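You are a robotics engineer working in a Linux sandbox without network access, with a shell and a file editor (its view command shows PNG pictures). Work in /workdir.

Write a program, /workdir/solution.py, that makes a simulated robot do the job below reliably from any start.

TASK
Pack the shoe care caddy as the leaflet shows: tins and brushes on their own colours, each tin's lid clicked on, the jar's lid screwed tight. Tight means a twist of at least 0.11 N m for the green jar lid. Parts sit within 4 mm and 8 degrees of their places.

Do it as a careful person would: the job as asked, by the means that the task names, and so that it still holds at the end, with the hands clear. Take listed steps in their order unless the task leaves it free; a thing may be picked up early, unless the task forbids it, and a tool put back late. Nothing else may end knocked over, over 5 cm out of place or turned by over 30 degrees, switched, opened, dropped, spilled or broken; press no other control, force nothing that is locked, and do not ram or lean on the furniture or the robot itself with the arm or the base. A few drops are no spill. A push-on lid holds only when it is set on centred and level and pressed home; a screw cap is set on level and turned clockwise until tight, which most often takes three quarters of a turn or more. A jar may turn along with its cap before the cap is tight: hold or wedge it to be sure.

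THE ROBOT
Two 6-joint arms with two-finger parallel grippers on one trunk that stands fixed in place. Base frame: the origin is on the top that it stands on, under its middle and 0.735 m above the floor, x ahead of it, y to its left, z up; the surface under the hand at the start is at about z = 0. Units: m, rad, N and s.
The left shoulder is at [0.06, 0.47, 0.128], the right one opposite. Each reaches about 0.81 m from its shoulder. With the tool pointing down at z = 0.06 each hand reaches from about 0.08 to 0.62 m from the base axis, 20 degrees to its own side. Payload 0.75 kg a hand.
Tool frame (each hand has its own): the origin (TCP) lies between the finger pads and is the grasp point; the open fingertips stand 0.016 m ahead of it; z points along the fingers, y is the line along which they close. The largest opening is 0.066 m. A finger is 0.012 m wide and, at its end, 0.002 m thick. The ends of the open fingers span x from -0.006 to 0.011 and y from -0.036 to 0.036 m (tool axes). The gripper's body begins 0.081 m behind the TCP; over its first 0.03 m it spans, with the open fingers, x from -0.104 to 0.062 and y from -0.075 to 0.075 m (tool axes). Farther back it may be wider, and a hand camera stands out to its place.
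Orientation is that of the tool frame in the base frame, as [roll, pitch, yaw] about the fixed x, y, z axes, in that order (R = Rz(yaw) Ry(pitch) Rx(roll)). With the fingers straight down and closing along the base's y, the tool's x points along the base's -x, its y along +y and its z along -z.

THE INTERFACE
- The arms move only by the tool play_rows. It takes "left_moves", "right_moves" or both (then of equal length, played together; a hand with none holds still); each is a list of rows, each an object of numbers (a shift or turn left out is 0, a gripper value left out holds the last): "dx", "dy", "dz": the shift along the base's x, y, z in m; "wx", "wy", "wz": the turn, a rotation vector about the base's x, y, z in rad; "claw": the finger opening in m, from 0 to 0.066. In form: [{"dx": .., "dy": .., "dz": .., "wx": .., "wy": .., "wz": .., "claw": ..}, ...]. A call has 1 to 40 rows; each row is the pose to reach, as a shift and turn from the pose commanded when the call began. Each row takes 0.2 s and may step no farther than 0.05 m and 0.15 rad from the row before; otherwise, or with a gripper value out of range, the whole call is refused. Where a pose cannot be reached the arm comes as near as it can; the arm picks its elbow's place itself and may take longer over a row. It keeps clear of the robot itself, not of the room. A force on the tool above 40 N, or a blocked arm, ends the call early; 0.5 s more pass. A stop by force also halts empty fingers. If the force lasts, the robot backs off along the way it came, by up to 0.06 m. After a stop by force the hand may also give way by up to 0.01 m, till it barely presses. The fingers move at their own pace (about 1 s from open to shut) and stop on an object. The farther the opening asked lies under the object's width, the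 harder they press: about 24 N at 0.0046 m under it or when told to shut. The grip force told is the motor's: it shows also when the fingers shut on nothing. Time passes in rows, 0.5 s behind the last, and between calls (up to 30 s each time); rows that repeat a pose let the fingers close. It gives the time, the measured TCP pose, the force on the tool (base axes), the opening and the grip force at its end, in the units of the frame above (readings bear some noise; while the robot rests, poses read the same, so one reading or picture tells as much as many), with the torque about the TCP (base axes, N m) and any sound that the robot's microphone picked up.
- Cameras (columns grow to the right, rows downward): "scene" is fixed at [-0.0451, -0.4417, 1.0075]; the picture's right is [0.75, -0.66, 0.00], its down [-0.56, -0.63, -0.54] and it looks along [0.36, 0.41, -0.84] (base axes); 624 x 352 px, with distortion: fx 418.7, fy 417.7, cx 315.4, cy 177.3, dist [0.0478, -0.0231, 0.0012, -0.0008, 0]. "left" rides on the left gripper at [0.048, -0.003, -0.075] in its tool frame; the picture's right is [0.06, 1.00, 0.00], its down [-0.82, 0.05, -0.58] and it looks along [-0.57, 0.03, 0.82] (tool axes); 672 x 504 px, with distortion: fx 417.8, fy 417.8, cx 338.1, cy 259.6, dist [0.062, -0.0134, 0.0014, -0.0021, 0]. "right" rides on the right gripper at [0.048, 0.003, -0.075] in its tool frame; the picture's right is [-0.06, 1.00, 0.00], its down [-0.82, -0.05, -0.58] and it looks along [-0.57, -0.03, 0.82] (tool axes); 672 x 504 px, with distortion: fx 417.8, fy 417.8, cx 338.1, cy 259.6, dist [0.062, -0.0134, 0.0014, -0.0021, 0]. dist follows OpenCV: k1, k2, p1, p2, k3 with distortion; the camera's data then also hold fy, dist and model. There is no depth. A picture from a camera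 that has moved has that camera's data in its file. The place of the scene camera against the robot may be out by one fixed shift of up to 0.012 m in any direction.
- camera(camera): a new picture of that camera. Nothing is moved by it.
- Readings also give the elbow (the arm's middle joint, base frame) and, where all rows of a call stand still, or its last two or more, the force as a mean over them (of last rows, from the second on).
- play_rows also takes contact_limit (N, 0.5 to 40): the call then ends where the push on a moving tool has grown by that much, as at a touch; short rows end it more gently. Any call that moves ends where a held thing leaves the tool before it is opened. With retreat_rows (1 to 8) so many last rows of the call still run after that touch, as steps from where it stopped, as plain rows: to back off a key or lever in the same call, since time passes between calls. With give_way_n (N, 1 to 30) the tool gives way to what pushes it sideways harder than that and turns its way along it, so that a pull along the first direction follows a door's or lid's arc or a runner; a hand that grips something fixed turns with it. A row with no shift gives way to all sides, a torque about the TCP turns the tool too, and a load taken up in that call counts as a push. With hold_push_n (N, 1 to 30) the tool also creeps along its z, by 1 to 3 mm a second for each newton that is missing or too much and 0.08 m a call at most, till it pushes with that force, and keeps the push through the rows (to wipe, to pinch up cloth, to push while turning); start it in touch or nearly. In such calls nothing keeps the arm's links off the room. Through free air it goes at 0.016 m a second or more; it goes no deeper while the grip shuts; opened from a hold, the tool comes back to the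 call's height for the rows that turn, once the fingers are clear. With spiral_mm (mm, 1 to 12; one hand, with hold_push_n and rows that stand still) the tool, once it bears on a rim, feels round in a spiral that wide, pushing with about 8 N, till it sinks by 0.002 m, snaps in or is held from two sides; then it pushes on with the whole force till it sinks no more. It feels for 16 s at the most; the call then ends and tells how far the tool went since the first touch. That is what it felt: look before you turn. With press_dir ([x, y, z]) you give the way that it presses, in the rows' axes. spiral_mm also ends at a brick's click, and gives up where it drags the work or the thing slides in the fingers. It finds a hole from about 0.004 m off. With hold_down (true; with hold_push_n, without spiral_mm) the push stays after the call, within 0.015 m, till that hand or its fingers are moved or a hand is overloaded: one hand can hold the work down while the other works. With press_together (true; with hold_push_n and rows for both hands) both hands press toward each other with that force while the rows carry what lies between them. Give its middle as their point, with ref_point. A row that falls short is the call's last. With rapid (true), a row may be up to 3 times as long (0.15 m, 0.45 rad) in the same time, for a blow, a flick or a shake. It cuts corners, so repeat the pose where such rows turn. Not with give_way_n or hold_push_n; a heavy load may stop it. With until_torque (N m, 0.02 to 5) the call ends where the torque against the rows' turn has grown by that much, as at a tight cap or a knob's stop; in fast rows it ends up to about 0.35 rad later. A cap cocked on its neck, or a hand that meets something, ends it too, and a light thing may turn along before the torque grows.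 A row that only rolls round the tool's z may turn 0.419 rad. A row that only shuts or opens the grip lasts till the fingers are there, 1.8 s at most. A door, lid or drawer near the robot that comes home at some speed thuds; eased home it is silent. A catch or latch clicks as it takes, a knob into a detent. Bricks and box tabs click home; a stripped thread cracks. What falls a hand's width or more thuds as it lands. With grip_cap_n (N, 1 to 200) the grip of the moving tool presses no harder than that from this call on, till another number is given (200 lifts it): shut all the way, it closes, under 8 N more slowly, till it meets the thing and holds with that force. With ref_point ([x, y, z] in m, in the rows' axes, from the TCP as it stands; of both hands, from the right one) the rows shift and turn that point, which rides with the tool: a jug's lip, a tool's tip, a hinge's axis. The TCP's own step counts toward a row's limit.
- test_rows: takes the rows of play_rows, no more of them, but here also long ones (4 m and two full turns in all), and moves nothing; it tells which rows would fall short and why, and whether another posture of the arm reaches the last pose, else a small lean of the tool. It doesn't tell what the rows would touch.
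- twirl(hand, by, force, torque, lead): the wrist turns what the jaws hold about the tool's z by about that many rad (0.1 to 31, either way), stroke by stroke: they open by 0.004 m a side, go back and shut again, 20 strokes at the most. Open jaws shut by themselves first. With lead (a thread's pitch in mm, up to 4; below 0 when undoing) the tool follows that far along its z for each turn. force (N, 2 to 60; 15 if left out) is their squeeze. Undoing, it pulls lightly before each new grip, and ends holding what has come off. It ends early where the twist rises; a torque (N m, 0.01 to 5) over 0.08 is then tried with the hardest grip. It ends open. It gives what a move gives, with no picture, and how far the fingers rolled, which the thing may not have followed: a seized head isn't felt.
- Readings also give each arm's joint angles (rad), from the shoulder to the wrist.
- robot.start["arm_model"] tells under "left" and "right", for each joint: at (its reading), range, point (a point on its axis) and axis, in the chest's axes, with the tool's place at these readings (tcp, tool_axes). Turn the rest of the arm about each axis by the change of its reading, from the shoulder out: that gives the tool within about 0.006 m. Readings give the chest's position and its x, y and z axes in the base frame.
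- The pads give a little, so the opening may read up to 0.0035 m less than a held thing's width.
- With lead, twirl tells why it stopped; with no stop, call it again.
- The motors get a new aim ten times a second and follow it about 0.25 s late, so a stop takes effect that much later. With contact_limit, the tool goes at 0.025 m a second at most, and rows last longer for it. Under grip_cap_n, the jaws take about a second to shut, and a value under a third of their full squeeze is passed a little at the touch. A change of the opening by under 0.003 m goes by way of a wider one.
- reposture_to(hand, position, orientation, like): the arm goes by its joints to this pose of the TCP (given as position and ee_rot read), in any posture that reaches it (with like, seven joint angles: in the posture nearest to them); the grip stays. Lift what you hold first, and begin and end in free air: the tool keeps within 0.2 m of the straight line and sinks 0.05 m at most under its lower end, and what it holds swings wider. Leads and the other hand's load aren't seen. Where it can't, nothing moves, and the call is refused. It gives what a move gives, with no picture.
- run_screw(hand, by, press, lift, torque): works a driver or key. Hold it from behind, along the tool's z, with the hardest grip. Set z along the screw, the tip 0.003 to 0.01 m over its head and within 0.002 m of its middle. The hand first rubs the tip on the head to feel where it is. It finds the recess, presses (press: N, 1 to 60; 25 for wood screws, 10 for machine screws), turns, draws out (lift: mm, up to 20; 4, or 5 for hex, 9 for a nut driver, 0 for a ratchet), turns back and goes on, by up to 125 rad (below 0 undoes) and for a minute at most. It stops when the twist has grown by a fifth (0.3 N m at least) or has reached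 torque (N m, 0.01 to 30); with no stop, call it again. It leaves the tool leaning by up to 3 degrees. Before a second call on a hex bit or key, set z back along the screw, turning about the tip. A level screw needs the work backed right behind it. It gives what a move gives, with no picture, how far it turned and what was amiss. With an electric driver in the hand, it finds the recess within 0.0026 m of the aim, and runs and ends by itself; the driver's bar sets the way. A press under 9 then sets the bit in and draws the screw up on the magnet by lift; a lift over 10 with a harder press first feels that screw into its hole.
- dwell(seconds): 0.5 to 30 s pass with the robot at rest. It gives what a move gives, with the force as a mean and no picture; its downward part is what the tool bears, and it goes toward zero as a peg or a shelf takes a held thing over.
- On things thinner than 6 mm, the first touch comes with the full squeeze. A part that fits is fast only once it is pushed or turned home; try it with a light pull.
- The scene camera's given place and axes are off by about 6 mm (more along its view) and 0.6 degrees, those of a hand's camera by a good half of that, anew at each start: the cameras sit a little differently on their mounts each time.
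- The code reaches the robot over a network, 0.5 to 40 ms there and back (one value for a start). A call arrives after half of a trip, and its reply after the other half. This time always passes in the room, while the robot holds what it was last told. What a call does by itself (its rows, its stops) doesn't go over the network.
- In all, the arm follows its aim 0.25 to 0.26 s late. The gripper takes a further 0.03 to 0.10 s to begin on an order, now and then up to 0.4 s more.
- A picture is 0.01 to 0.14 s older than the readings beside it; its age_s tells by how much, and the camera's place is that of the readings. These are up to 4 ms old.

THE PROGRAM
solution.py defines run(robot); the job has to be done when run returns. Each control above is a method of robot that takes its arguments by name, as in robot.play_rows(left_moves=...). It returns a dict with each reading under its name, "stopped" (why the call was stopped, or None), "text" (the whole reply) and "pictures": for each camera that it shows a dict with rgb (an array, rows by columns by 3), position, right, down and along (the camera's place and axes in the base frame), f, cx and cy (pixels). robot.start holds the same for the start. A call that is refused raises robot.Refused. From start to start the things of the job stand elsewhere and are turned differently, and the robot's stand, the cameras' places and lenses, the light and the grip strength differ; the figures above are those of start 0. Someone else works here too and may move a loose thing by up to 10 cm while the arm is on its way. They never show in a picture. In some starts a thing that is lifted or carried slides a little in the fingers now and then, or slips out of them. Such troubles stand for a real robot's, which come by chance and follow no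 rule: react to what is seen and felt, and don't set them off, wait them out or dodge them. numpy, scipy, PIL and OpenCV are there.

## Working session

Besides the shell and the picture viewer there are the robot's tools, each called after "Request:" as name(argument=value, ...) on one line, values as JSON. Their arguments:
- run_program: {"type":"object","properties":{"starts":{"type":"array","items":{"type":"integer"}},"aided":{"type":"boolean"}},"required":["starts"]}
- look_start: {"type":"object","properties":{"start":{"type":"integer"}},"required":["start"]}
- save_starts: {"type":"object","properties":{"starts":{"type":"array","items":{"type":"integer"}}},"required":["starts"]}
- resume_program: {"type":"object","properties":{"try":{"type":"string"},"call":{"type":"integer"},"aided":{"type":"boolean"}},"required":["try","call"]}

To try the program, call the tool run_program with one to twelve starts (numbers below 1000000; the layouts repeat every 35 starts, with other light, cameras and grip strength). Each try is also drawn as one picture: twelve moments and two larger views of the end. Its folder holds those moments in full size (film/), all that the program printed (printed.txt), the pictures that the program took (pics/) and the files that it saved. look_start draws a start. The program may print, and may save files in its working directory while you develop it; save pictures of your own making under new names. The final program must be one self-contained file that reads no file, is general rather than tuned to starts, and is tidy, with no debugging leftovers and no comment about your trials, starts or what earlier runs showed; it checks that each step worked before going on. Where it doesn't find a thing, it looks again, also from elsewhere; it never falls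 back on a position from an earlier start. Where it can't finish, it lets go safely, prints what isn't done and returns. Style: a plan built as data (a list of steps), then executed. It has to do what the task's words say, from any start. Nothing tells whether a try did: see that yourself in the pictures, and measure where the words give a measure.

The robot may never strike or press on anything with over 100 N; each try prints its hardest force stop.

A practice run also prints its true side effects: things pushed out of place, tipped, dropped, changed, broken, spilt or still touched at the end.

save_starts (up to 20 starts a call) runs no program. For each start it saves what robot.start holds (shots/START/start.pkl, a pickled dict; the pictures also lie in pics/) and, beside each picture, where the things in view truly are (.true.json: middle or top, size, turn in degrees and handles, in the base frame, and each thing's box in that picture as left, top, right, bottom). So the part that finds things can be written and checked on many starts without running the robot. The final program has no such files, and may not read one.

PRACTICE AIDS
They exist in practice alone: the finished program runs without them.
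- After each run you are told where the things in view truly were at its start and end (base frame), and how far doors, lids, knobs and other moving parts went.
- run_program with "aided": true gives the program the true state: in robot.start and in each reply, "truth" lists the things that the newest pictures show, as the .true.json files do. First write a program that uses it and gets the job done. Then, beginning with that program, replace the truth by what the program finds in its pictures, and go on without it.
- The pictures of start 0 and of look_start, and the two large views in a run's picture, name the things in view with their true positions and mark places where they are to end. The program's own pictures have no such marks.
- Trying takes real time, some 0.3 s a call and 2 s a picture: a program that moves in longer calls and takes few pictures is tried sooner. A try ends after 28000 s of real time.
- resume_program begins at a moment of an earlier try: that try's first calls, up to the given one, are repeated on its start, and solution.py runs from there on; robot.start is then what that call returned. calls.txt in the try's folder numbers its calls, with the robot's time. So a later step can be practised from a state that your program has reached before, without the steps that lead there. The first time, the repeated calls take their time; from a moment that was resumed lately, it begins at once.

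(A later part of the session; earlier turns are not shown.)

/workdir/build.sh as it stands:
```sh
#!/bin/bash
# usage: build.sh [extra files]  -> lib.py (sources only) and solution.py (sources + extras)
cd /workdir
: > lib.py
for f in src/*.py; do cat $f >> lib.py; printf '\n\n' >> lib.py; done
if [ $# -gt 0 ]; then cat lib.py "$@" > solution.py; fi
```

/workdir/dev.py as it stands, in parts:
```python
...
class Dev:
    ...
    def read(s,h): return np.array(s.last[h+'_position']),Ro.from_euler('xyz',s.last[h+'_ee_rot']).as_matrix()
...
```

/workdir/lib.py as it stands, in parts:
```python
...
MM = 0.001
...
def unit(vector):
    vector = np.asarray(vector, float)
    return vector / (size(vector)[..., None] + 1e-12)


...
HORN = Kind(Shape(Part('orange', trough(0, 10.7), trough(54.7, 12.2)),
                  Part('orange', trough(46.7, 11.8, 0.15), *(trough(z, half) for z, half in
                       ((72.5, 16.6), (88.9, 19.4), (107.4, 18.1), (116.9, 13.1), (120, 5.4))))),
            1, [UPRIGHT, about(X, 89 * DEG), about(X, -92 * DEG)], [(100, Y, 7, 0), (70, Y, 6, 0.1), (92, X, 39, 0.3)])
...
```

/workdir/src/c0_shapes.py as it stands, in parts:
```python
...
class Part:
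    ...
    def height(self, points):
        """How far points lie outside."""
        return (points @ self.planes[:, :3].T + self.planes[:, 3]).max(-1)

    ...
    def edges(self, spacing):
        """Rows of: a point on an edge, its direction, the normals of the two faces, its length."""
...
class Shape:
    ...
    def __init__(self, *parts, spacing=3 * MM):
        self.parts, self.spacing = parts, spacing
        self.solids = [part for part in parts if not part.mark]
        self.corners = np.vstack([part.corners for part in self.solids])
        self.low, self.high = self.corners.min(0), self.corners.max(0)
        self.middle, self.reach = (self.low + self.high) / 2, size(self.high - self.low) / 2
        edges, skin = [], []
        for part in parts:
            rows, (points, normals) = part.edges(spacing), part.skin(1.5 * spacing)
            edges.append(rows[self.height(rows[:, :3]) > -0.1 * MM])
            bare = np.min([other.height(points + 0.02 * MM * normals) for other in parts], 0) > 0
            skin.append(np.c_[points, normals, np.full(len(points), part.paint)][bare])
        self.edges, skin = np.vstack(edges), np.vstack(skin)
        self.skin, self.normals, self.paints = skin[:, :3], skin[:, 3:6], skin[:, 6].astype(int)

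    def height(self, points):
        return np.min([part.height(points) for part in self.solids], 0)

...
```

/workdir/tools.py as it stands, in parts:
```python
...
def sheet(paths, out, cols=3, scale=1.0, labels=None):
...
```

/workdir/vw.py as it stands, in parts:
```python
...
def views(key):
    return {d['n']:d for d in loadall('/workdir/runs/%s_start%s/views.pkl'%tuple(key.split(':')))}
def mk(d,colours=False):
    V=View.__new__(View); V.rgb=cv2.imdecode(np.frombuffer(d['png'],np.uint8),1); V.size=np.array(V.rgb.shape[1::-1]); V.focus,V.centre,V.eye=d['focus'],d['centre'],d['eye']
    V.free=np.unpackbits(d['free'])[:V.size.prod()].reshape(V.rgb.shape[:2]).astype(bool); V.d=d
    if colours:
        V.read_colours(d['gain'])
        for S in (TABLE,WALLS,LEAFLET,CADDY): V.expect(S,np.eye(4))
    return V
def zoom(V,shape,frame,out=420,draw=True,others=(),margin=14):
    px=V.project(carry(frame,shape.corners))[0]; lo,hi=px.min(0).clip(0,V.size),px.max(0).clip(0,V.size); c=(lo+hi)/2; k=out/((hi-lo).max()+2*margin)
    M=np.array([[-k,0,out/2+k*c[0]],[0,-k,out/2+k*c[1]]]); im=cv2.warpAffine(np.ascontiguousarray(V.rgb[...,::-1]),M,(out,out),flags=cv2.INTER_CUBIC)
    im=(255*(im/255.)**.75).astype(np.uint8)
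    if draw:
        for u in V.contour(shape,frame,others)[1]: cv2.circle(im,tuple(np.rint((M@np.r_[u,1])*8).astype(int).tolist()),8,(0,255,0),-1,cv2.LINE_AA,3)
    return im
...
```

View /workdir/v/a.png

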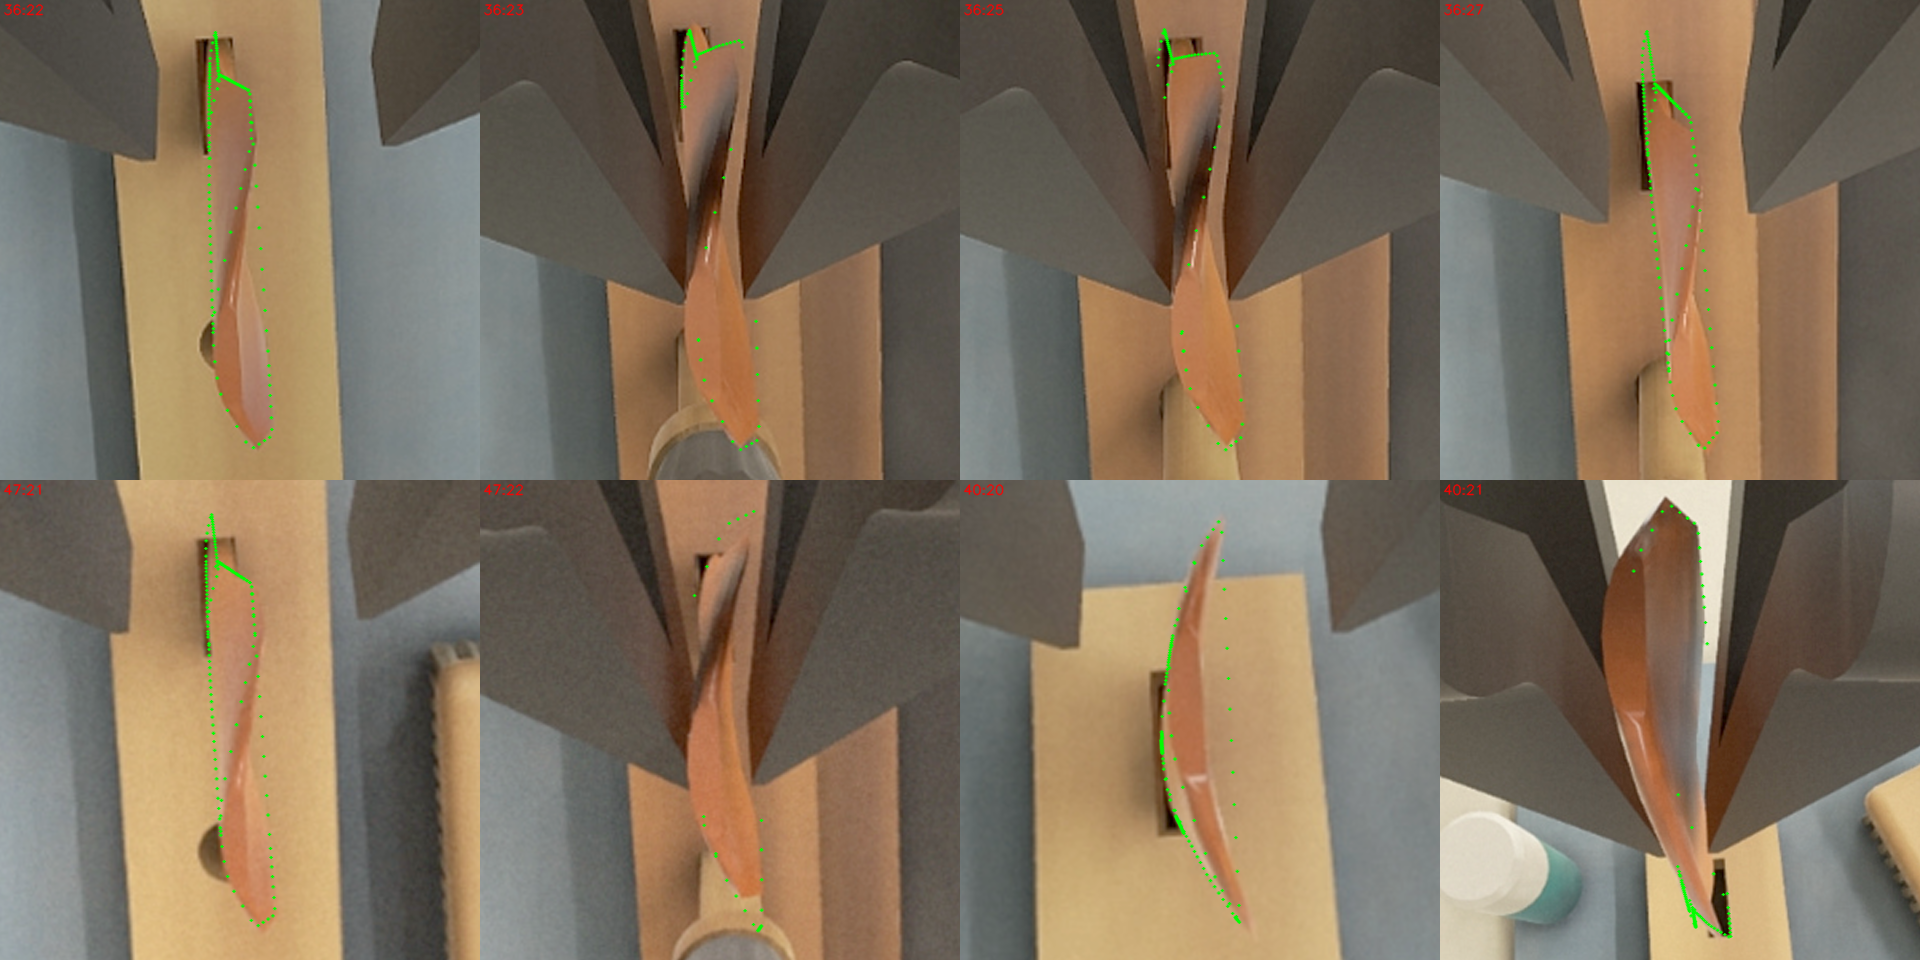

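```bash
cd /workdir && python3 - <<'E'
def sub(f,a,b):
    s=open(f).read(); assert s.count(a)==1,(f,a,s.count(a)); open(f,'w').write(s.replace(a,b))
sub('src/c0_shapes.py',"""            edges.append(rows[self.height(rows[:, :3]) > -0.1 * MM])
""","""            keep = self.height(rows[:, :3]) > -0.1 * MM
            for face, other in ((rows[:, 6:9], rows[:, 9:12]), (rows[:, 9:12], rows[:, 6:9])):
                beside = rows[:, :3] + 0.6 * MM * unit(face * (face * other).sum(1)[:, None] - other) + 0.1 * MM * face
                for alike in (solid for solid in self.solids if solid.paint == part.paint):
                    keep &= alike.height(beside) > 0
            edges.append(rows[keep])
""")
E
./build.sh; cat t_horn.py; python3 - <<'E'
from vw import *
for s in(36,37,40,42,46,47,51,54,59,62):
    D=views('019:%d'%s); print(s,[(n,d['tag'][0],[t['tilt'] for t in d['truth'] if t['name']=='pocket horn'],round(float(d['cad']),1)) for n,d in D.items() if d['name']=='horn'][:12])
D=views('012:3')
ims=[zoom(mk(D[n]),HORN.shape,D[n]['frame'],620,0) for n in range(1,7)]
sheet(ims,'v/a.png',3,labels=list(range(1,7)))
E
```

```text
from tn import *
D=views('012:3'); vs=[mk(D[n]) for n in range(1,7)]
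def sec(z,h,k,t,b): # thin axis y; edges curl to +y
    u=np.linspace(-1,1,7); return np.vstack([np.c_[u*h,b+k*(u*h)**2-t/2*np.sqrt(1-.8*u*u),np.full(7,z)],[[-h,b+k*h*h+t*.25,z],[h,b+k*h*h+t*.25,z]]])
def make(x):
    h0,z1,h1,z2,h2,z3,h3,z4,h4,z5,h5,h6,k,t,c=x; k=k/100; b=lambda z:c*(z/120)**2
    return Shape(Part('orange',sec(0,h0,k,t,0),sec(z1+8,h1,k,t,b(z1+8))),Part('orange',sec(z1,h1-.3,k,t-.6,b(z1)),*(sec(z,h,k,t,b(z)) for z,h in((z2,h2),(z3,h3),(z4,h4),(z5,h5),(120,h6)))))
x0=[11.5,45,11.7,72,18,90,19,108,14.5,117,7.5,4,1.5,2.5,0]
F=pose((.094,-.3405,.012),about(Y,-2*DEG)@about(Z,np.pi/2))
x,(F,)=tune(make,x0,[1,8,1,6,2,6,2,5,2,2,2,2,.7,1,3],[[vs,F,[(BLOCK.shape,pose((.0942,-.285,.008)))]]],(14,10,7,5,4,3,3,2,2,2),spread([.002,.002,.001],[.03,.03,.05]))
print(at(F)*1e3,F[:3,:3]*100); S=make(x)
sheet([zoom(V,S,F,400,True,[(BLOCK.shape,pose((.0942,-.285,.008)))]) for V in vs],'v/a.png',3,labels=list('123456'))
36 [(22, 'r', [2], 0.5), (23, 'h', [3], 1.0), (24, 'h', [2], 1.0), (25, 'h', [2], 0.9), (26, 'h', [2], 0.9), (27, 'r', [0], 1.0), (28, 'r', [0], 0.9), (29, 'h', [7], 0.9), (30, 'h', [7], 1.0)]
37 []
40 [(20, 'r', [2], 0.9), (21, 'h', [0], 0.9), (22, 'h', [0], 0.8), (23, 'h', [0], 1.0), (24, 'h', [0], 1.0)]
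42 [(21, 'r', [2], 1.0), (22, 'h', [2], 1.0), (23, 'h', [22], 0.9), (24, 'h', [21], 0.9), (25, 'h', [23], 1.0), (26, 'h', [25], 0.9), (27, 'h', [21], 1.0), (28, 'h', [23], 1.0), (29, 'h', [25], 1.0), (30, 'h', [29], 0.9), (31, 'h', [33], 0.9), (32, 'h', [37], 0.9)]
46 [(20, 'r', [2], 0.9), (21, 'h', [2], 1.0), (22, 'h', [10], 1.0), (23, 'h', [13], 1.0), (24, 'h', [15], 1.0), (25, 'h', [18], 1.0), (26, 'h', [18], 1.0), (27, 'h', [16], 1.0), (28, 'h', [19], 1.0), (29, 'h', [18], 1.0), (30, 'h', [17], 1.0), (31, 'h', [17], 1.0)]
47 [(21, 'r', [2], 0.9), (22, 'h', [1], 1.0), (23, 'h', [1], 1.0), (24, 'h', [1], 1.0)]
51 [(23, 'r', [2], 1.0), (24, 'h', [2], 1.0), (25, 'h', [2], 1.0), (26, 'h', [2], 1.0)]
54 [(25, 'r', [2], 1.0), (26, 'h', [2], 1.0), (27, 'h', [15], 1.0)]
59 [(27, 'r', [2], 1.0), (28, 'r', [2], 1.0), (29, 'h', [7], 1.0), (30, 'h', [8], 1.0), (31, 'h', [24], 1.0), (32, 'h', [22], 1.0), (33, 'h', [22], 1.0), (34, 'h', [23], 1.0), (35, 'r', [91], 0.9), (36, 'r', [91], 1.0), (37, 'h', [1], 0.8), (38, 'h', [2], 1.0)]
62 [(24, 'r', [2], 1.0), (25, 'h', [1], 1.0), (26, 'h', [1], 1.0), (27, 'h', [1], 1.0)]
```

View /workdir/v/a.png

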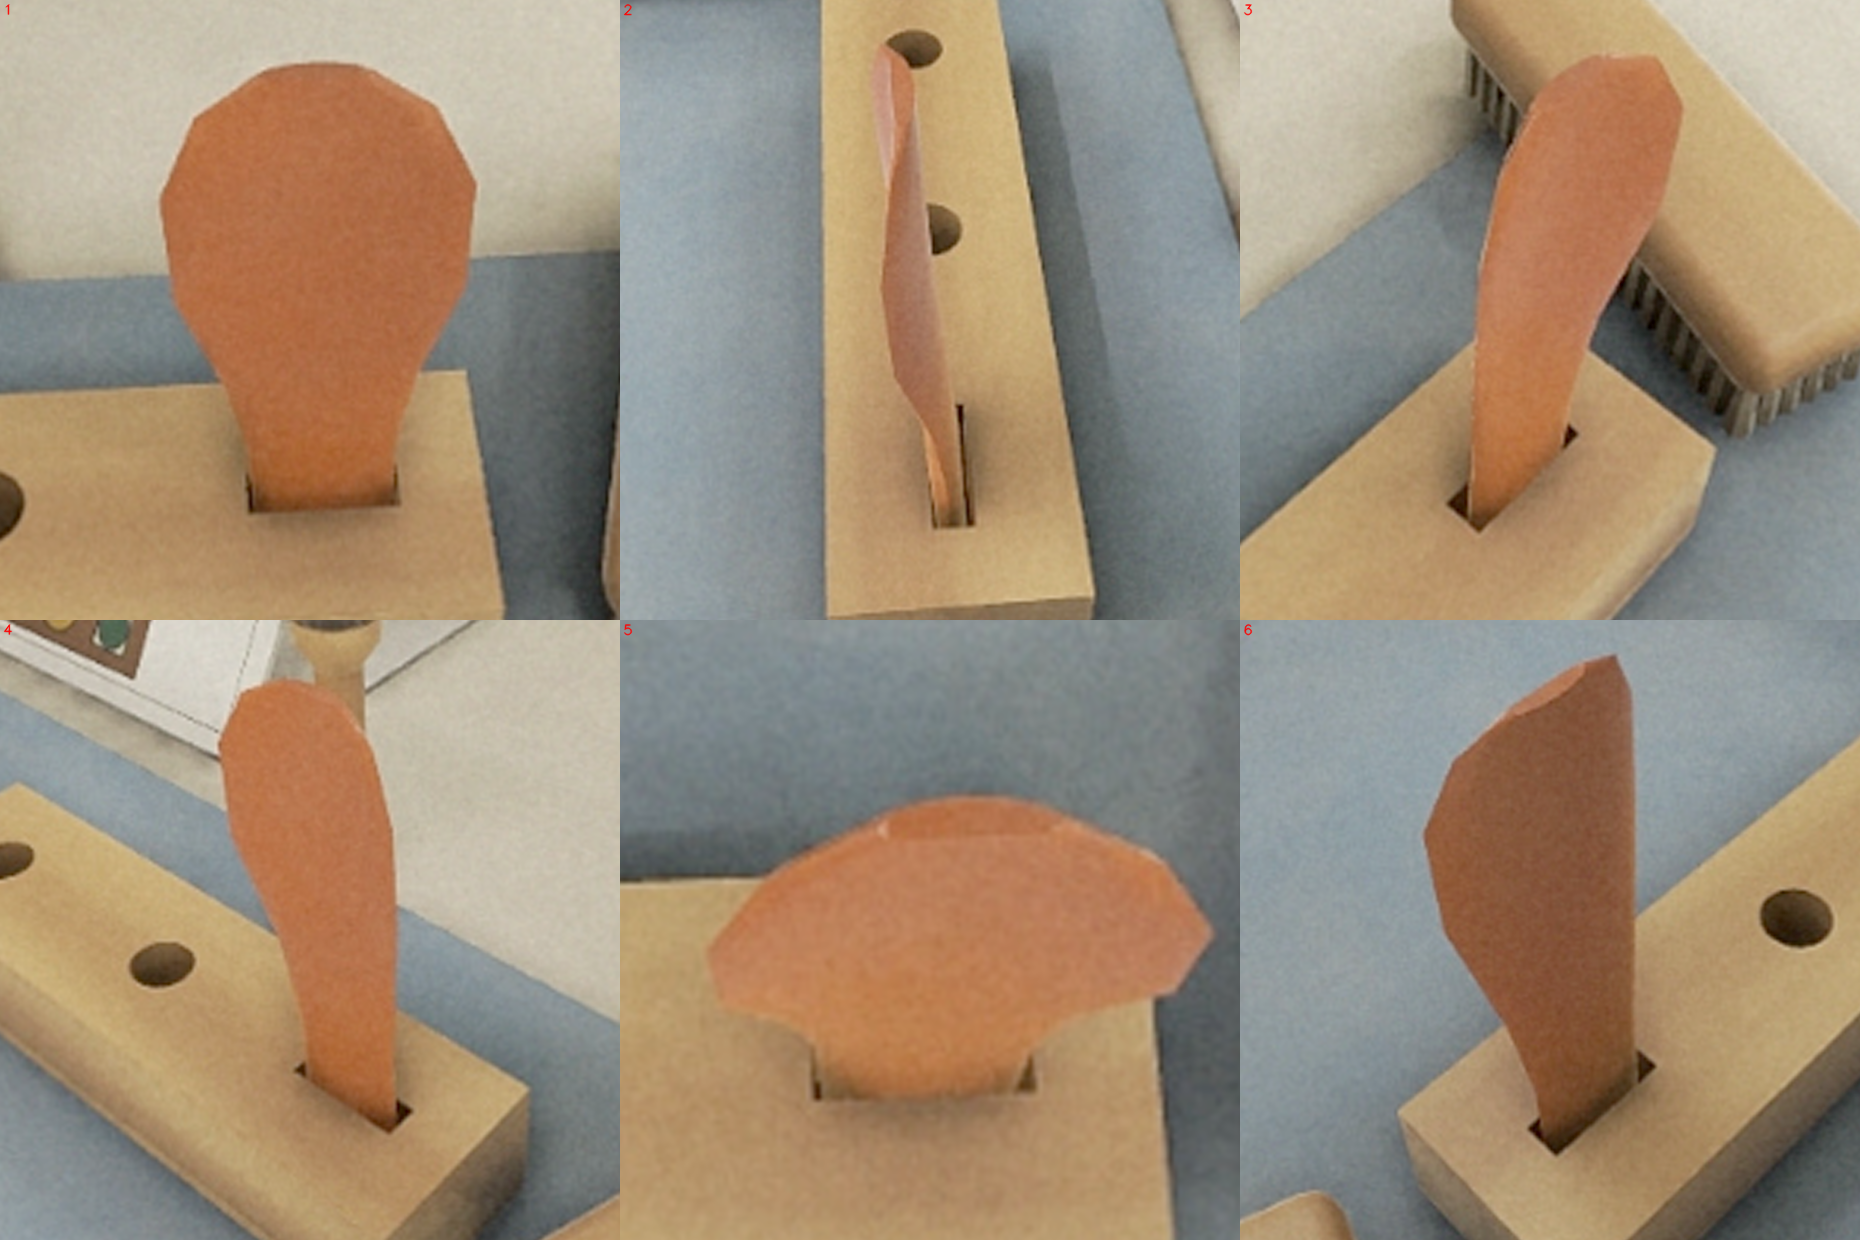

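```bash
cd /workdir && ls && wc -l src/*.py && cat build.sh && cat src/a_math.py src/b_arm.py
```

```text
__pycache__
an1.py
bak
build.sh
bundle.py
cal1.txt
cal2.pkl
cal3.pkl
cam.py
camerr.py
crops.py
data.py
dev.py
dev0.py
devlog.py
devx.py
dump.py
edges.py
errm.py
errm2.py
errm3.py
exp1.py
exp2.py
exp3.py
exp4.py
exp5.py
exp6.py
exp7.py
exp8.py
f1.py
f10.py
f11.py
f2.py
f3.py
f4.py
f5.py
f6.py
f7.py
f8.py
f9.py
fake.py
fitcal.py
fric.py
fric2.py
g1.py
g2.py
g3.py
g4.py
j1.py
j2.py
j3.py
k1.py
kin.py
lay.py
lib.py
nt.sh
p1.py
p2.py
p3.py
paintpix.pkl
paintpix2.pkl
par.sh
pics
pix.npy
poses.pkl
runs
sh.py
shots
solution.py
src
start0
t1.py
t2.py
t3.py
t_daub.py
t_horn.py
t_jar.py
tn.py
tools.py
truth_all.json
tune.py
v
views.pkl
vm.py
vw.py
   85 src/a_math.py
  237 src/b_arm.py
   31 src/c00_paints.py
  105 src/c0_shapes.py
   90 src/c1_room.py
  150 src/d_models.py
  230 src/e_vision.py
  153 src/f_find.py
  233 src/g_cell.py
  229 src/h_pack.py
  217 src/i_job.py
 1760 total
#!/bin/bash
# usage: build.sh [extra files]  -> lib.py (sources only) and solution.py (sources + extras)
cd /workdir
: > lib.py
for f in src/*.py; do cat $f >> lib.py; printf '\n\n' >> lib.py; done
if [ $# -gt 0 ]; then cat lib.py "$@" > solution.py; fi
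import cv2
import numpy as np
from scipy.ndimage import gaussian_filter
from scipy.spatial import ConvexHull
from scipy.spatial.distance import cdist
from scipy.spatial.transform import Rotation

MM = 0.001
DEG = np.pi / 180
X, Y, Z = np.eye(3)


# ---------------------------------------------------------------- poses

def spin(vector):
    """Rotation matrices of rotation vectors."""
    vector = np.asarray(vector, float)
    return Rotation.from_rotvec(vector.reshape(-1, 3)).as_matrix().reshape(vector.shape + (3,))


def unspin(matrix):
    """Rotation vectors of rotation matrices."""
    return Rotation.from_matrix(matrix.reshape(-1, 3, 3)).as_rotvec().reshape(matrix.shape[:-1])


def about(axis, angle):
    return spin(np.multiply.outer(angle, axis))


def pose(place=(0, 0, 0), axes=np.eye(3)):
    place, axes = np.asarray(place, float), np.asarray(axes)
    frame = np.zeros(np.broadcast_shapes(place.shape[:-1], axes.shape[:-2]) + (4, 4))
    frame[..., :3, :3], frame[..., :3, 3], frame[..., 3, 3] = axes, place, 1
    return frame


def at(frame):
    return frame[..., :3, 3]


def axes_of(frame):
    return frame[..., :3, :3]


def inverse(frame):
    back = np.swapaxes(axes_of(frame), -1, -2)
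    return pose(-np.einsum('...ij,...j->...i', back, at(frame)), back)


def carry(frame, points):
    """Points given in a frame (or in many), seen from outside it."""
    return points @ np.swapaxes(axes_of(frame), -1, -2) + at(frame)[..., None, :]


def nudge(frame, twist):
    """The frame shifted by twist[:3] and turned about its own origin by twist[3:]."""
    twist = np.asarray(twist, float)
    return pose(at(frame) + twist[..., :3], spin(twist[..., 3:]) @ axes_of(frame))


def twist_between(start, end):
    turn = axes_of(end) @ np.swapaxes(axes_of(start), -1, -2)
    return np.concatenate([at(end) - at(start), unspin(turn)], -1)


def shifted(frame, shift):
    return pose(at(frame) + shift, axes_of(frame))


def size(vector):
    return np.linalg.norm(vector, axis=-1)


def unit(vector):
    vector = np.asarray(vector, float)
    return vector / (size(vector)[..., None] + 1e-12)


def tool_axes(yaw=0.0, pitch=0.0, roll=0.0):
    """Fingers down, leaning by pitch toward the heading yaw, where the hand camera also looks."""
    return about(Z, yaw) @ about(-Y, pitch) @ about(X, roll) @ np.diag([-1.0, 1.0, -1.0])


def wrap(angle):
    return (angle + np.pi) % (2 * np.pi) - np.pi
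# ---------------------------------------------------------------- arms

UPPER_ARM = np.array([0.06, 0.0, 0.3])
FOREARM, HAND = 0.3, 0.2
FLANGE = np.array([[0.0, 0.0, 1.0], [0.0, 1.0, 0.0], [-1.0, 0.0, 0.0]])
REAL_JOINTS = [0, 1, 3, 4, 5, 6]
COUNT = 0.00154
STIFFNESS = np.array([90.0, 300.0, 250.0, 80.0, 45.0, 12.0])
RUN_UP = np.array([8, 14, 12, 8, 8, 8]) * 1e-3
WIDE = 0.066
CADDY_GUESS = np.array([0.33, 0.0, 0.0])


class Trouble(Exception):
    """A step did not go as meant; it may be tried anew."""


def chain(q):
    """Tool pose, elbow and wrist, all measured from the shoulder."""
    q = np.asarray(q)
    upper = about(Z, q[..., 0]) @ about(Y, q[..., 1])
    fore = upper @ about(Y, q[..., 2] - np.pi / 2)
    hand = fore @ about(X, q[..., 3]) @ about(Y, q[..., 4]) @ about(X, q[..., 5])
    elbow = upper @ UPPER_ARM
    wrist = elbow + FOREARM * fore[..., 0]
    return pose(wrist + HAND * hand[..., 0], hand @ FLANGE), elbow, wrist


def unchain(tool):
    """Elbow-up joint angles for tool poses measured from the shoulder; nan where out of reach."""
    wrist = at(tool) - HAND * tool[..., :3, 2]
    out, far, upper = np.hypot(wrist[..., 0], wrist[..., 1]), size(wrist), size(UPPER_ARM)
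    kink = np.arctan2(UPPER_ARM[0], UPPER_ARM[2])
    cosine = (far ** 2 - upper ** 2 - FOREARM ** 2) / (2 * upper * FOREARM)
    bend = np.arccos(np.clip(cosine, -1, 1))
    waist = np.arctan2(wrist[..., 1], wrist[..., 0])
    lean = np.arctan2(out, wrist[..., 2]) - np.arctan2(FOREARM * np.sin(bend), upper + FOREARM * np.cos(bend))
    fore = about(Z, waist) @ about(Y, lean + bend - np.pi / 2)
    m = np.swapaxes(fore, -1, -2) @ axes_of(tool) @ FLANGE.T
    q = np.stack([waist, lean - kink, bend + kink, np.arctan2(m[..., 1, 0], -m[..., 2, 0]),
                  np.arccos(np.clip(m[..., 0, 0], -1, 1)), np.arctan2(m[..., 0, 1], m[..., 0, 2])], -1)
    return np.where((np.abs(cosine) < 1)[..., None], q, np.nan)


def dead_band(q):
    """How far each motor's aim must lead before its joint slides; the shoulder's grows with its load."""
    return np.array([3.0, 3.0 + 40 * size(chain(q)[2][:2]), 6.0, 2.5, 3.0, 3.0]) * 1e-3


class ArmModel:
    """Where an arm's camera truly is at given joint readings, learnt from every sight of the caddy.

    Unknown are the six joints' zeros, the shoulder's place and the camera's seat on the hand.
    """

    def __init__(self, base, mount):
        self.first_base, self.first_mount, self.sights = base, mount, []
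        self.prior = np.diag(np.r_[0.05, 0.03, 0.03, 0.06, 0.05, 0.06, 0.04, 0.04, 0.008,
                                   [0.004] * 3, [0.006] * 3] ** -2.0)
        self.errors, self.doubt = np.zeros(15), np.linalg.inv(self.prior)

    @property
    def offsets(self):
        return self.errors[:6]

    @property
    def base(self):
        return self.first_base + self.errors[6:9]

    @property
    def mount(self):
        return nudge(self.first_mount, self.errors[9:])

    def eyes(self, q):
        """For rows of readings: the camera's poses, their slopes by the unknowns, and their scatter."""
        errors = self.errors + np.vstack([np.zeros(15), 1e-5 * np.eye(15)])[:, None]
        eyes = shifted(chain(q + errors[..., :6])[0], self.first_base + errors[..., 6:9]) \
            @ nudge(self.first_mount, errors[..., 9:])
        slopes = np.moveaxis(twist_between(eyes[0], eyes[1:]), 0, -1) / 1e-5
        scatter = slopes[..., :6] @ np.swapaxes(slopes[..., :6], 1, 2) * (0.6 * COUNT) ** 2
        return eyes[0], slopes, scatter + spread(0.2 * MM, 5e-4)

    def expect(self, q):
        """The camera's pose at these readings, and the doubt about it."""
        (eye,), (slopes,), (scatter,) = self.eyes(q[None])
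        return eye, slopes @ self.doubt @ slopes.T + scatter

    def learn(self, q, eye, known):
        self.sights.append((q, eye, known))
        q, seen, known = map(np.array, zip(*self.sights))
        for attempt in range(3):
            eyes, slopes, scatter = self.eyes(q)
            misses = twist_between(eyes, seen)
            weights = np.linalg.solve(np.eye(6) + known @ scatter, known)
            if attempt:
                weights /= 1 + np.einsum('ni,nij,nj->n', misses, weights, misses)[:, None, None] / 20
            self.doubt = np.linalg.inv(self.prior + (np.swapaxes(slopes, 1, 2) @ weights @ slopes).sum(0))
            pull = np.einsum('nia,nij,nj->a', slopes, weights, misses)
            self.errors = self.errors + self.doubt @ (pull - self.prior @ self.errors)


class Arm:
    """One arm. Angles are the read ones, mirrored for the left arm; poses are true ones, in the caddy's frame.

    The motors' friction gives each joint a dead band. Moves lead the aim by that band and
    then take it back, so that the joint lands on its mark and does not creep afterwards.
    """

    def __init__(self, robot, side):
        model = robot.start['arm_model'][side]
        self.robot, self.side, self.reply = robot, side, robot.start
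        self.mirror = np.array([-1, 1, 1, -1, 1, -1]) if side == 'left' else np.ones(6)
        self.limits = np.sort(np.array(model['range'])[REAL_JOINTS] * self.mirror[:, None], 1)
        self.shoulder = np.add(model['point'][1], robot.start['chest position'])
        self.slack = np.zeros(6)
        self.model = ArmModel(self.shoulder - CADDY_GUESS, self.read_mount())
        self.drift, self.gain = np.eye(4), None
        self.held, self.grip, self.width, self.sounds = None, np.eye(4), 0.0, ''
        self.rest = np.array([0.3, -0.15, 1.45, 0.0, 1.75, 0.0]) * [self.mirror[0], 1, 1, 1, 1, 1]

    def read_mount(self):
        read = pose(self.reply[self.side + '_position'],
                    Rotation.from_euler('xyz', self.reply[self.side + '_ee_rot']).as_matrix())
        return inverse(read) @ picture_pose(self.reply['pictures'][self.side])

    @property
    def q(self):
        return np.array(self.reply[self.side + '_joint angles'])[REAL_JOINTS] * self.mirror

    @property
    def opening(self):
        return self.reply[self.side + '_opening']

    @property
    def gripping(self):
        return max(self.width - 0.006, 0.0005) < self.opening < self.width + 0.005

    def ask(self, control, **arguments):
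        try:
            reply = getattr(self.robot, control)(**arguments)
        except self.robot.Refused as refusal:
            raise Trouble(str(refusal))
        self.sounds += str(reply.get('heard') or '')
        return reply

    def tool(self, q=None):
        q = self.q if q is None else q
        return self.drift @ shifted(chain(q + self.model.offsets)[0], self.model.base)

    def solve(self, tool):
        return unchain(shifted(inverse(self.drift) @ tool, -self.model.base)) - self.model.offsets

    def line(self, start, end, step):
        """Joint angles along the straight way between two tool poses."""
        twist = twist_between(start, end)
        count = int(max(size(twist[:3]), 0.15 * size(twist[3:])) / step) + 3
        return self.solve(nudge(start, np.outer(np.arange(1, count + 1) / count, twist)))

    def play(self, aims, claw=None, **options):
        """Sends joint aims as rows, in as many calls as it takes; returns why it stopped, if it did."""
        frames = chain(np.vstack([self.q + self.slack, aims]))[0]
        rows = [frames[0]]
        for end in frames[1:]:
            start, twist = rows[-1], twist_between(rows[-1], end)
            count = int(max(size(twist[:3]) / 0.045, size(twist[3:]) / 0.14)) + 1
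            rows += [nudge(start, twist * (i + 1) / count) for i in range(count)]
        while len(rows) > 1:
            twists = twist_between(rows[0], np.array(rows[1:41]))
            twists = twists[np.maximum.accumulate(size(twists[:, 3:])) < 2.95]
            rows = rows[len(twists):]
            moves = [dict(zip(('dx', 'dy', 'dz', 'wx', 'wy', 'wz'), map(float, twist))) for twist in twists]
            if claw is not None:
                moves = [dict(move, claw=float(claw)) for move in moves]
            self.reply = self.ask('play_rows', **{self.side + '_moves': moves}, **options)
            if self.reply['stopped']:
                return self.reply['stopped']
        return None

    def claw(self, opening, **options):
        self.reply = self.ask('play_rows', **{self.side + '_moves': [{'claw': float(opening)}] * 2}, **options)

    def follow(self, path, touching=False, rest=2, **options):
        """Runs along joint angles. When touching, what is left short stays on the books as a push."""
        start, path = self.q, np.atleast_2d(path)
        mark, way, aims = start.copy(), np.zeros(6), []
        for q in path:
            moved = np.abs(q - mark) > 0.6 * COUNT
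            way, mark = np.where(moved, np.sign(q - mark), way), np.where(moved, q, mark)
            aims.append(q + way * dead_band(q))
        stopped = self.play(aims + [aims[-1]] * rest + [path[-1]], **options)
        left = path[-1] - self.q
        slid = (way != 0) & (np.abs(self.q - start) > COUNT)
        self.slack = np.zeros(6) if stopped else left if touching else np.where(slid, 0, left - way * np.abs(left))
        return stopped

    def press(self, force):
        """Bears straight down with this force (N) by the spring of the joints, then eases off; returns why it stopped."""
        q = self.q
        levers = (at(self.tool(q + 1e-4 * np.eye(6))) - at(self.tool()))[:, 2] / 1e-4
        lead = -levers * force / STIFFNESS - np.sign(levers) * (np.abs(levers) > 0.1) * dead_band(q)
        stopped = self.play(q + np.outer([0.3, 0.5, 0.65, 0.8, 0.9, 1, 1, 1, 1, 0.6, 0.2, 0], lead))
        self.slack = np.zeros(6) if stopped else q - self.q
        return stopped

    def twist(self, sink, torque):
        """Rolls the hand clockwise as far as it goes, sinking so far per rad, or till the torque has grown that much.

        Returns the torque that the wrist then bears.
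        """
        angles = np.arange(0.1, self.limits[5, 1] - 0.15 - self.q[5], 0.1)
        path = self.solve(shifted(self.tool(), -sink * np.outer(angles, Z))) + np.outer(angles, np.eye(6)[5])
        self.follow(path, until_torque=torque)
        return -np.dot(self.reply[self.side + '_moment'], chain(self.q)[0][:3, 2])


class Landing:
    """Approaches of one place, each with all joints sliding the same way. The arm's misses there are averaged out."""

    def __init__(self, arm, back):
        self.arm, self.back, self.way, self.aim, self.tries = arm, back, None, None, []

    def go(self, tool):
        arm = self.arm
        goal, top = arm.solve(np.array([tool, shifted(tool, self.back)]))
        if not np.isfinite(goal + top).all():
            raise Trouble('out of reach')
        if self.way is None:
            self.way = np.where(goal - top > -0.002, 1, -1)
        misses = [aim - arm.solve(reached) for aim, reached in self.tries[-4:]]
        self.aim = goal + sum(misses) / max(len(misses), 1)
        run_up = self.way * np.maximum(np.abs(goal - top), RUN_UP)
        stopped = arm.follow(self.aim - np.outer([1, 1, 0.8, 0.6, 0.48, 0.38, 0.3, 0.22, 0.15, 0.1, 0.05, 0], run_up), True)
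        if stopped:
            raise Trouble(stopped)

    def ended_at(self, tool):
        self.tries.append((self.aim, tool))
```

```bash
cd /workdir && cat src/c00_paints.py src/c0_shapes.py src/c1_room.py
```

```text
# ---------------------------------------------------------------- paints

GLINT = (205, 200, 190)

# Colour, scatter of its brightness, depth of its shadows, gloss and scatter of its hue.
PAINTS = {
    'any': ((185, 172, 148), 0.15, 0.45, 0.02, 0.08),
    'table': ((216, 203, 173), 0.08, 0.1, 0.008, 0.015),
    'mat': ((138, 149, 148), 0.06, 0.1, 0.001, 0.015),
    'wood': ((163, 112, 71), 0.08, 0.14, 0.003, 0.015),
    'hole': ((58, 35, 16), 0.27, 0.13, 0.001, 0.02),
    'red': ((162, 62, 50), 0.1, 0.15, 0.012, 0.035),
    'blue': ((65, 88, 125), 0.1, 0.17, 0.02, 0.025),
    'yellow': ((212, 165, 52), 0.1, 0.12, 0.015, 0.03),
    'black': ((82, 77, 67), 0.3, 0.1, 0.01, 0.015),
    'cream': ((206, 189, 151), 0.06, 0.08, 0.008, 0.015),
    'red wax': ((112, 66, 53), 0.08, 0.04, 0.006, 0.02),
    'blue wax': ((75, 72, 75), 0.08, 0.04, 0.006, 0.02),
    'yellow wax': ((187, 125, 62), 0.08, 0.04, 0.008, 0.02),
    'white': ((221, 210, 184), 0.1, 0.25, 0.008, 0.02),
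    'green': ((72, 102, 70), 0.1, 0.12, 0.005, 0.035),
    'label': ((70, 88, 64), 0.22, 0.08, 0.05, 0.02),
    'teal': ((48, 108, 97), 0.3, 0.06, 0.004, 0.025),
    'purple': ((92, 60, 104), 0.3, 0.14, 0.012, 0.035),
    'grey': ((208, 194, 164), 0.1, 0.35, 0.005, 0.018),
    'beech': ((195, 149, 91), 0.08, 0.14, 0.004, 0.027),
    'bristle': ((88, 76, 62), 0.15, 0.1, 0.008, 0.015),
    'orange': ((188, 100, 50), 0.09, 0.08, 0.015, 0.035),
    'soot': ((28, 26, 21), 0.35, 0.15, 0.001, 0.02),
    'tan': ((100, 86, 58), 0.4, 0.15, 0.004, 0.025),
}
# ---------------------------------------------------------------- shapes

def slab(z, length, width, corner=0.0, x=0.0, y=0.0):
    """Corners of a level rectangle, rounded by corner. All sizes of shapes are given in mm."""
    steps = int(min(10, np.ceil(2.5 * np.sqrt(corner))))
    angles = (np.arange(4)[:, None] + np.linspace(0, 1, steps + 1)) * np.pi / 2
    hubs = np.array([[1, 1], [-1, 1], [-1, -1], [1, -1]]) * (np.array([length, width]) / 2 - corner)
    rim = (hubs[:, None] + corner * np.stack([np.cos(angles), np.sin(angles)], -1)).reshape(-1, 2)
    return np.c_[rim + [x, y], np.full(len(rim), z)]


def disc(z, diameter, x=0.0, y=0.0):
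    return slab(z, diameter, diameter, diameter / 2, x, y)


class Part:
    """A convex body of one paint. A mark is paint only: it neither hides nor blocks."""

    def __init__(self, paint, *corners, mark=False):
        self.paint, self.mark = list(PAINTS).index(paint), mark
        self.hull = ConvexHull(np.unique(np.vstack(corners).round(4), axis=0) * MM)
        self.corners = self.hull.points[self.hull.vertices]
        self.planes = np.unique(self.hull.equations.round(6), axis=0)

    def height(self, points):
        """How far points lie outside."""
        return (points @ self.planes[:, :3].T + self.planes[:, 3]).max(-1)

    def hides(self, points, eye, margin):
        near = points @ self.planes[:, :3].T + self.planes[:, 3] - margin
        far = self.planes[:, :3] @ eye + self.planes[:, 3] - margin
        cross = near / np.where(np.abs(near - far) < 1e-12, 1e-12, near - far)
        enter, leave = np.where(near > 0, cross, 0).max(1), np.where(far > 0, cross, 1).min(1)
        return (enter < leave) & ~((near > 0) & (far > 0)).any(1)

    def edges(self, spacing):
        """Rows of: a point on an edge, its direction, the normals of the two faces, its length."""
        rows, hull = [], self.hull
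        for face, (ends, others) in enumerate(zip(hull.simplices, hull.neighbors)):
            for skip, other in enumerate(others):
                normals = hull.equations[[face, other], :3]
                if other > face and normals[0] @ normals[1] < 0.9999:
                    start, end = hull.points[np.delete(ends, skip)]
                    count = int(size(end - start) / spacing) + 1
                    rest = np.r_[unit(end - start), normals.ravel(), size(end - start) / count]
                    rows += [np.r_[start + (end - start) * (i + 0.5) / count, rest] for i in range(count)]
        return np.array(rows)

    def skin(self, spacing):
        """Points spread evenly over the faces, and their normals."""
        corners = self.hull.points[self.hull.simplices]
        areas = np.cumsum(size(np.cross(corners[:, 1] - corners[:, 0], corners[:, 2] - corners[:, 0]))) / 2
        order = np.arange(int(areas[-1] / spacing ** 2) + 1) + 0.5
        faces = np.searchsorted(areas, order / len(order) * areas[-1])
        out, across = np.sqrt(order * 0.7549 % 1), order * 0.5698 % 1
        shares = np.stack([1 - out, out * across, out * (1 - across)], 1)
        return np.einsum('nk,nkd->nd', shares, corners[faces]), self.hull.equations[faces, :3]


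def mark(paint, outline, inward=-Z):
    """A patch of paint with this outline, on a face that has the body on its inward side."""
    return Part(paint, outline - 0.05 * inward, outline + 0.5 * inward, mark=True)


class Shape:
    """A union of parts, with the edges and the skin by which pictures are matched."""

    def __init__(self, *parts, spacing=3 * MM):
        self.parts, self.spacing = parts, spacing
        self.solids = [part for part in parts if not part.mark]
        self.corners = np.vstack([part.corners for part in self.solids])
        self.low, self.high = self.corners.min(0), self.corners.max(0)
        self.middle, self.reach = (self.low + self.high) / 2, size(self.high - self.low) / 2
        edges, skin = [], []
        for part in parts:
            rows, (points, normals) = part.edges(spacing), part.skin(1.5 * spacing)
            keep = self.height(rows[:, :3]) > -0.1 * MM
            for face, other in ((rows[:, 6:9], rows[:, 9:12]), (rows[:, 9:12], rows[:, 6:9])):
                beside = rows[:, :3] + 0.6 * MM * unit(face * (face * other).sum(1)[:, None] - other) + 0.1 * MM * face
                for alike in (solid for solid in self.solids if solid.paint == part.paint):
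                    keep &= alike.height(beside) > 0
            edges.append(rows[keep])
            bare = np.min([other.height(points + 0.02 * MM * normals) for other in parts], 0) > 0
            skin.append(np.c_[points, normals, np.full(len(points), part.paint)][bare])
        self.edges, skin = np.vstack(edges), np.vstack(skin)
        self.skin, self.normals, self.paints = skin[:, :3], skin[:, 3:6], skin[:, 6].astype(int)

    def height(self, points):
        return np.min([part.height(points) for part in self.solids], 0)

    def hides(self, points, eye, margin=-0.15 * MM):
        """Which points this shape hides from the eye; all are given in its own frame."""
        rays, hidden = unit(points - eye), np.zeros(len(points), bool)
        close = size(np.cross(rays, self.middle - eye)) < self.reach + margin
        for part in self.solids if close.any() else ():
            hidden[close] |= part.hides(points[close], eye, margin)
        return hidden

    def outline(self, eye):
        """The contours and creases that the eye sees, as rows of Part.edges."""
        rows = self.edges
        first, second = (((eye - rows[:, :3]) * rows[:, i:i + 3]).sum(1) > 0 for i in (6, 9))
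        sharp = (rows[:, 6:9] * rows[:, 9:12]).sum(1) < 0.5
        rows = rows[(first != second) | (first & sharp)]
        return rows[~self.hides(rows[:, :3], eye)]
# ---------------------------------------------------------------- keeping clear

def finger_section(back):
    """Corners of a finger's cross-section, so many mm back from its tip; y counts from the jaw's face."""
    return np.array([[x, y, 16.7 - back] for x in (-2.3 - 0.35 * back, 7.9 + 0.2 * back)
                     for y in (0.5 + 0.1 * back, 2.2 + 0.45 * back)])


def finger_balls(back):
    low, high = finger_section(back)[[0, 3]]
    radius = 0.57 * (high - low)[1]
    return [[x, (low + high)[1] / 2, low[2], radius] for x in np.linspace(low[0] + radius / 2, high[0] - radius / 2, 3)]


FINGER = [np.vstack([finger_section(0), finger_section(52)]) * MM,
          np.vstack([finger_section(50)] + [slab(z, 56, 25, x=1.5, y=17.5) for z in (-46, -56)]) * MM]
FINGER_BALLS = np.vstack([finger_balls(back) for back in (0.5, 4, 8, 13, 20, 29, 40, 52)]
                         + [[[-13, 19, -50, 16], [16, 19, -50, 16], [-6, 19, -68, 16], [8, 19, -68, 16]]]) * MM
PALM_BALLS = np.array([[x, y, -90, 23] for x in (-12, 10) for y in range(-63, 64, 21)]
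                      + [[48, 0, -85, 23], [-13, 0, -115, 38], [-62, 0, -124, 28], [-92, 0, -114, 36],
                         [0, 0, -155, 40], [0, 0, -200, 44]]) * MM
ARM_RADII = np.r_[[0.056] * 4, [0.045] * 5]
ROOMY = 0.03


def hand_balls(opening):
    finger = FINGER_BALLS + [0, opening / 2, 0, 0]
    return np.vstack([finger, finger * [1, -1, 1, 1], PALM_BALLS])


def body_balls(arm, q, hand):
    """Centres (pose, ball, xyz) and radii of the balls that wrap an arm and the given ones at its tool."""
    q = np.atleast_2d(q) + arm.model.offsets
    tool, elbow, wrist = chain(q)
    corner = about(Z, q[:, 0]) @ about(Y, q[:, 1]) @ Z * UPPER_ARM[2]
    links = [0.6 * corner, 0.8 * corner, corner, elbow] + list(np.linspace(elbow, wrist, 7)[1:-1])
    centres = np.concatenate([carry(tool, hand[:, :3]), np.stack(links, 1)], 1) + arm.model.base
    return centres.astype(np.float32), np.r_[hand[:, 3], ARM_RADII].astype(np.float32)


def gaps_to(bodies, centres, radii):
    """For each pose and each body (a shape and its pose): the room left to the balls, up to ROOMY."""
    gaps = np.full((len(centres), len(bodies)), ROOMY)
    low, high = (np.moveaxis(centres + side * (radii[:, None] + ROOMY), -1, 0).copy() for side in (-1, 1))
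    least, most = low.min((1, 2)), high.max((1, 2))
    for index, (shape, frame) in enumerate(bodies):
        back = inverse(frame)
        for part in shape.solids:
            corners = carry(frame, part.corners)
            start, end = corners.min(0), corners.max(0)
            if (start > most).any() or (end < least).any():
                continue
            near = low[2] < end[2]
            for axis in (0, 1):
                near &= (low[axis] < end[axis]) & (high[axis] > start[axis])
            poses, which = np.nonzero(near)
            np.minimum.at(gaps[:, index], poses, part.height(carry(back, centres[poses, which])) - radii[which])
    return gaps


def gap_between(centres, radii, other_centres, other_radii):
    """For each pose: the room left to one set of balls that stands still."""
    gaps = np.full(len(centres), ROOMY)
    middle = other_centres.mean(0)
    reach = (size(other_centres - middle) + other_radii).max() + ROOMY
    poses, which = np.nonzero(size(centres - middle) - radii < reach)
    if len(poses):
        apart = (cdist(centres[poses, which], other_centres) - other_radii).min(1) - radii[which]
        np.minimum.at(gaps, poses, apart)
    return gaps


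def strain(arm, q):
    """How ill a posture suits fine work: near a joint's end, a straight elbow or a straight wrist; inf if barred."""
    room = np.minimum(q - arm.limits[:, 0], arm.limits[:, 1] - q).min(-1)
    true = q + arm.model.offsets
    margins = np.stack([room - 0.03, true[..., 2] - 0.4, true[..., 4] - 0.2], -1)
    cost = (np.maximum(1 - margins / [0.15, 0.45, 0.5], 0) ** 2).sum(-1) + 0.25 * true[..., 3] ** 2
    return np.where((margins > 0).all(-1), cost, np.inf)


def stride(first, second):
    """Roughly how far the hand or any corner of it travels between two postures."""
    return size((second - first) * [0.5, 0.5, 0.4, 0.22, 0.22, 0.12])


def through(stops, step):
    """Joint angles along straight runs between stops, without the first."""
    return np.vstack([np.linspace(start, end, int(stride(start, end) / step) + 2)[1:]
                      for start, end in zip(stops, stops[1:])])
```

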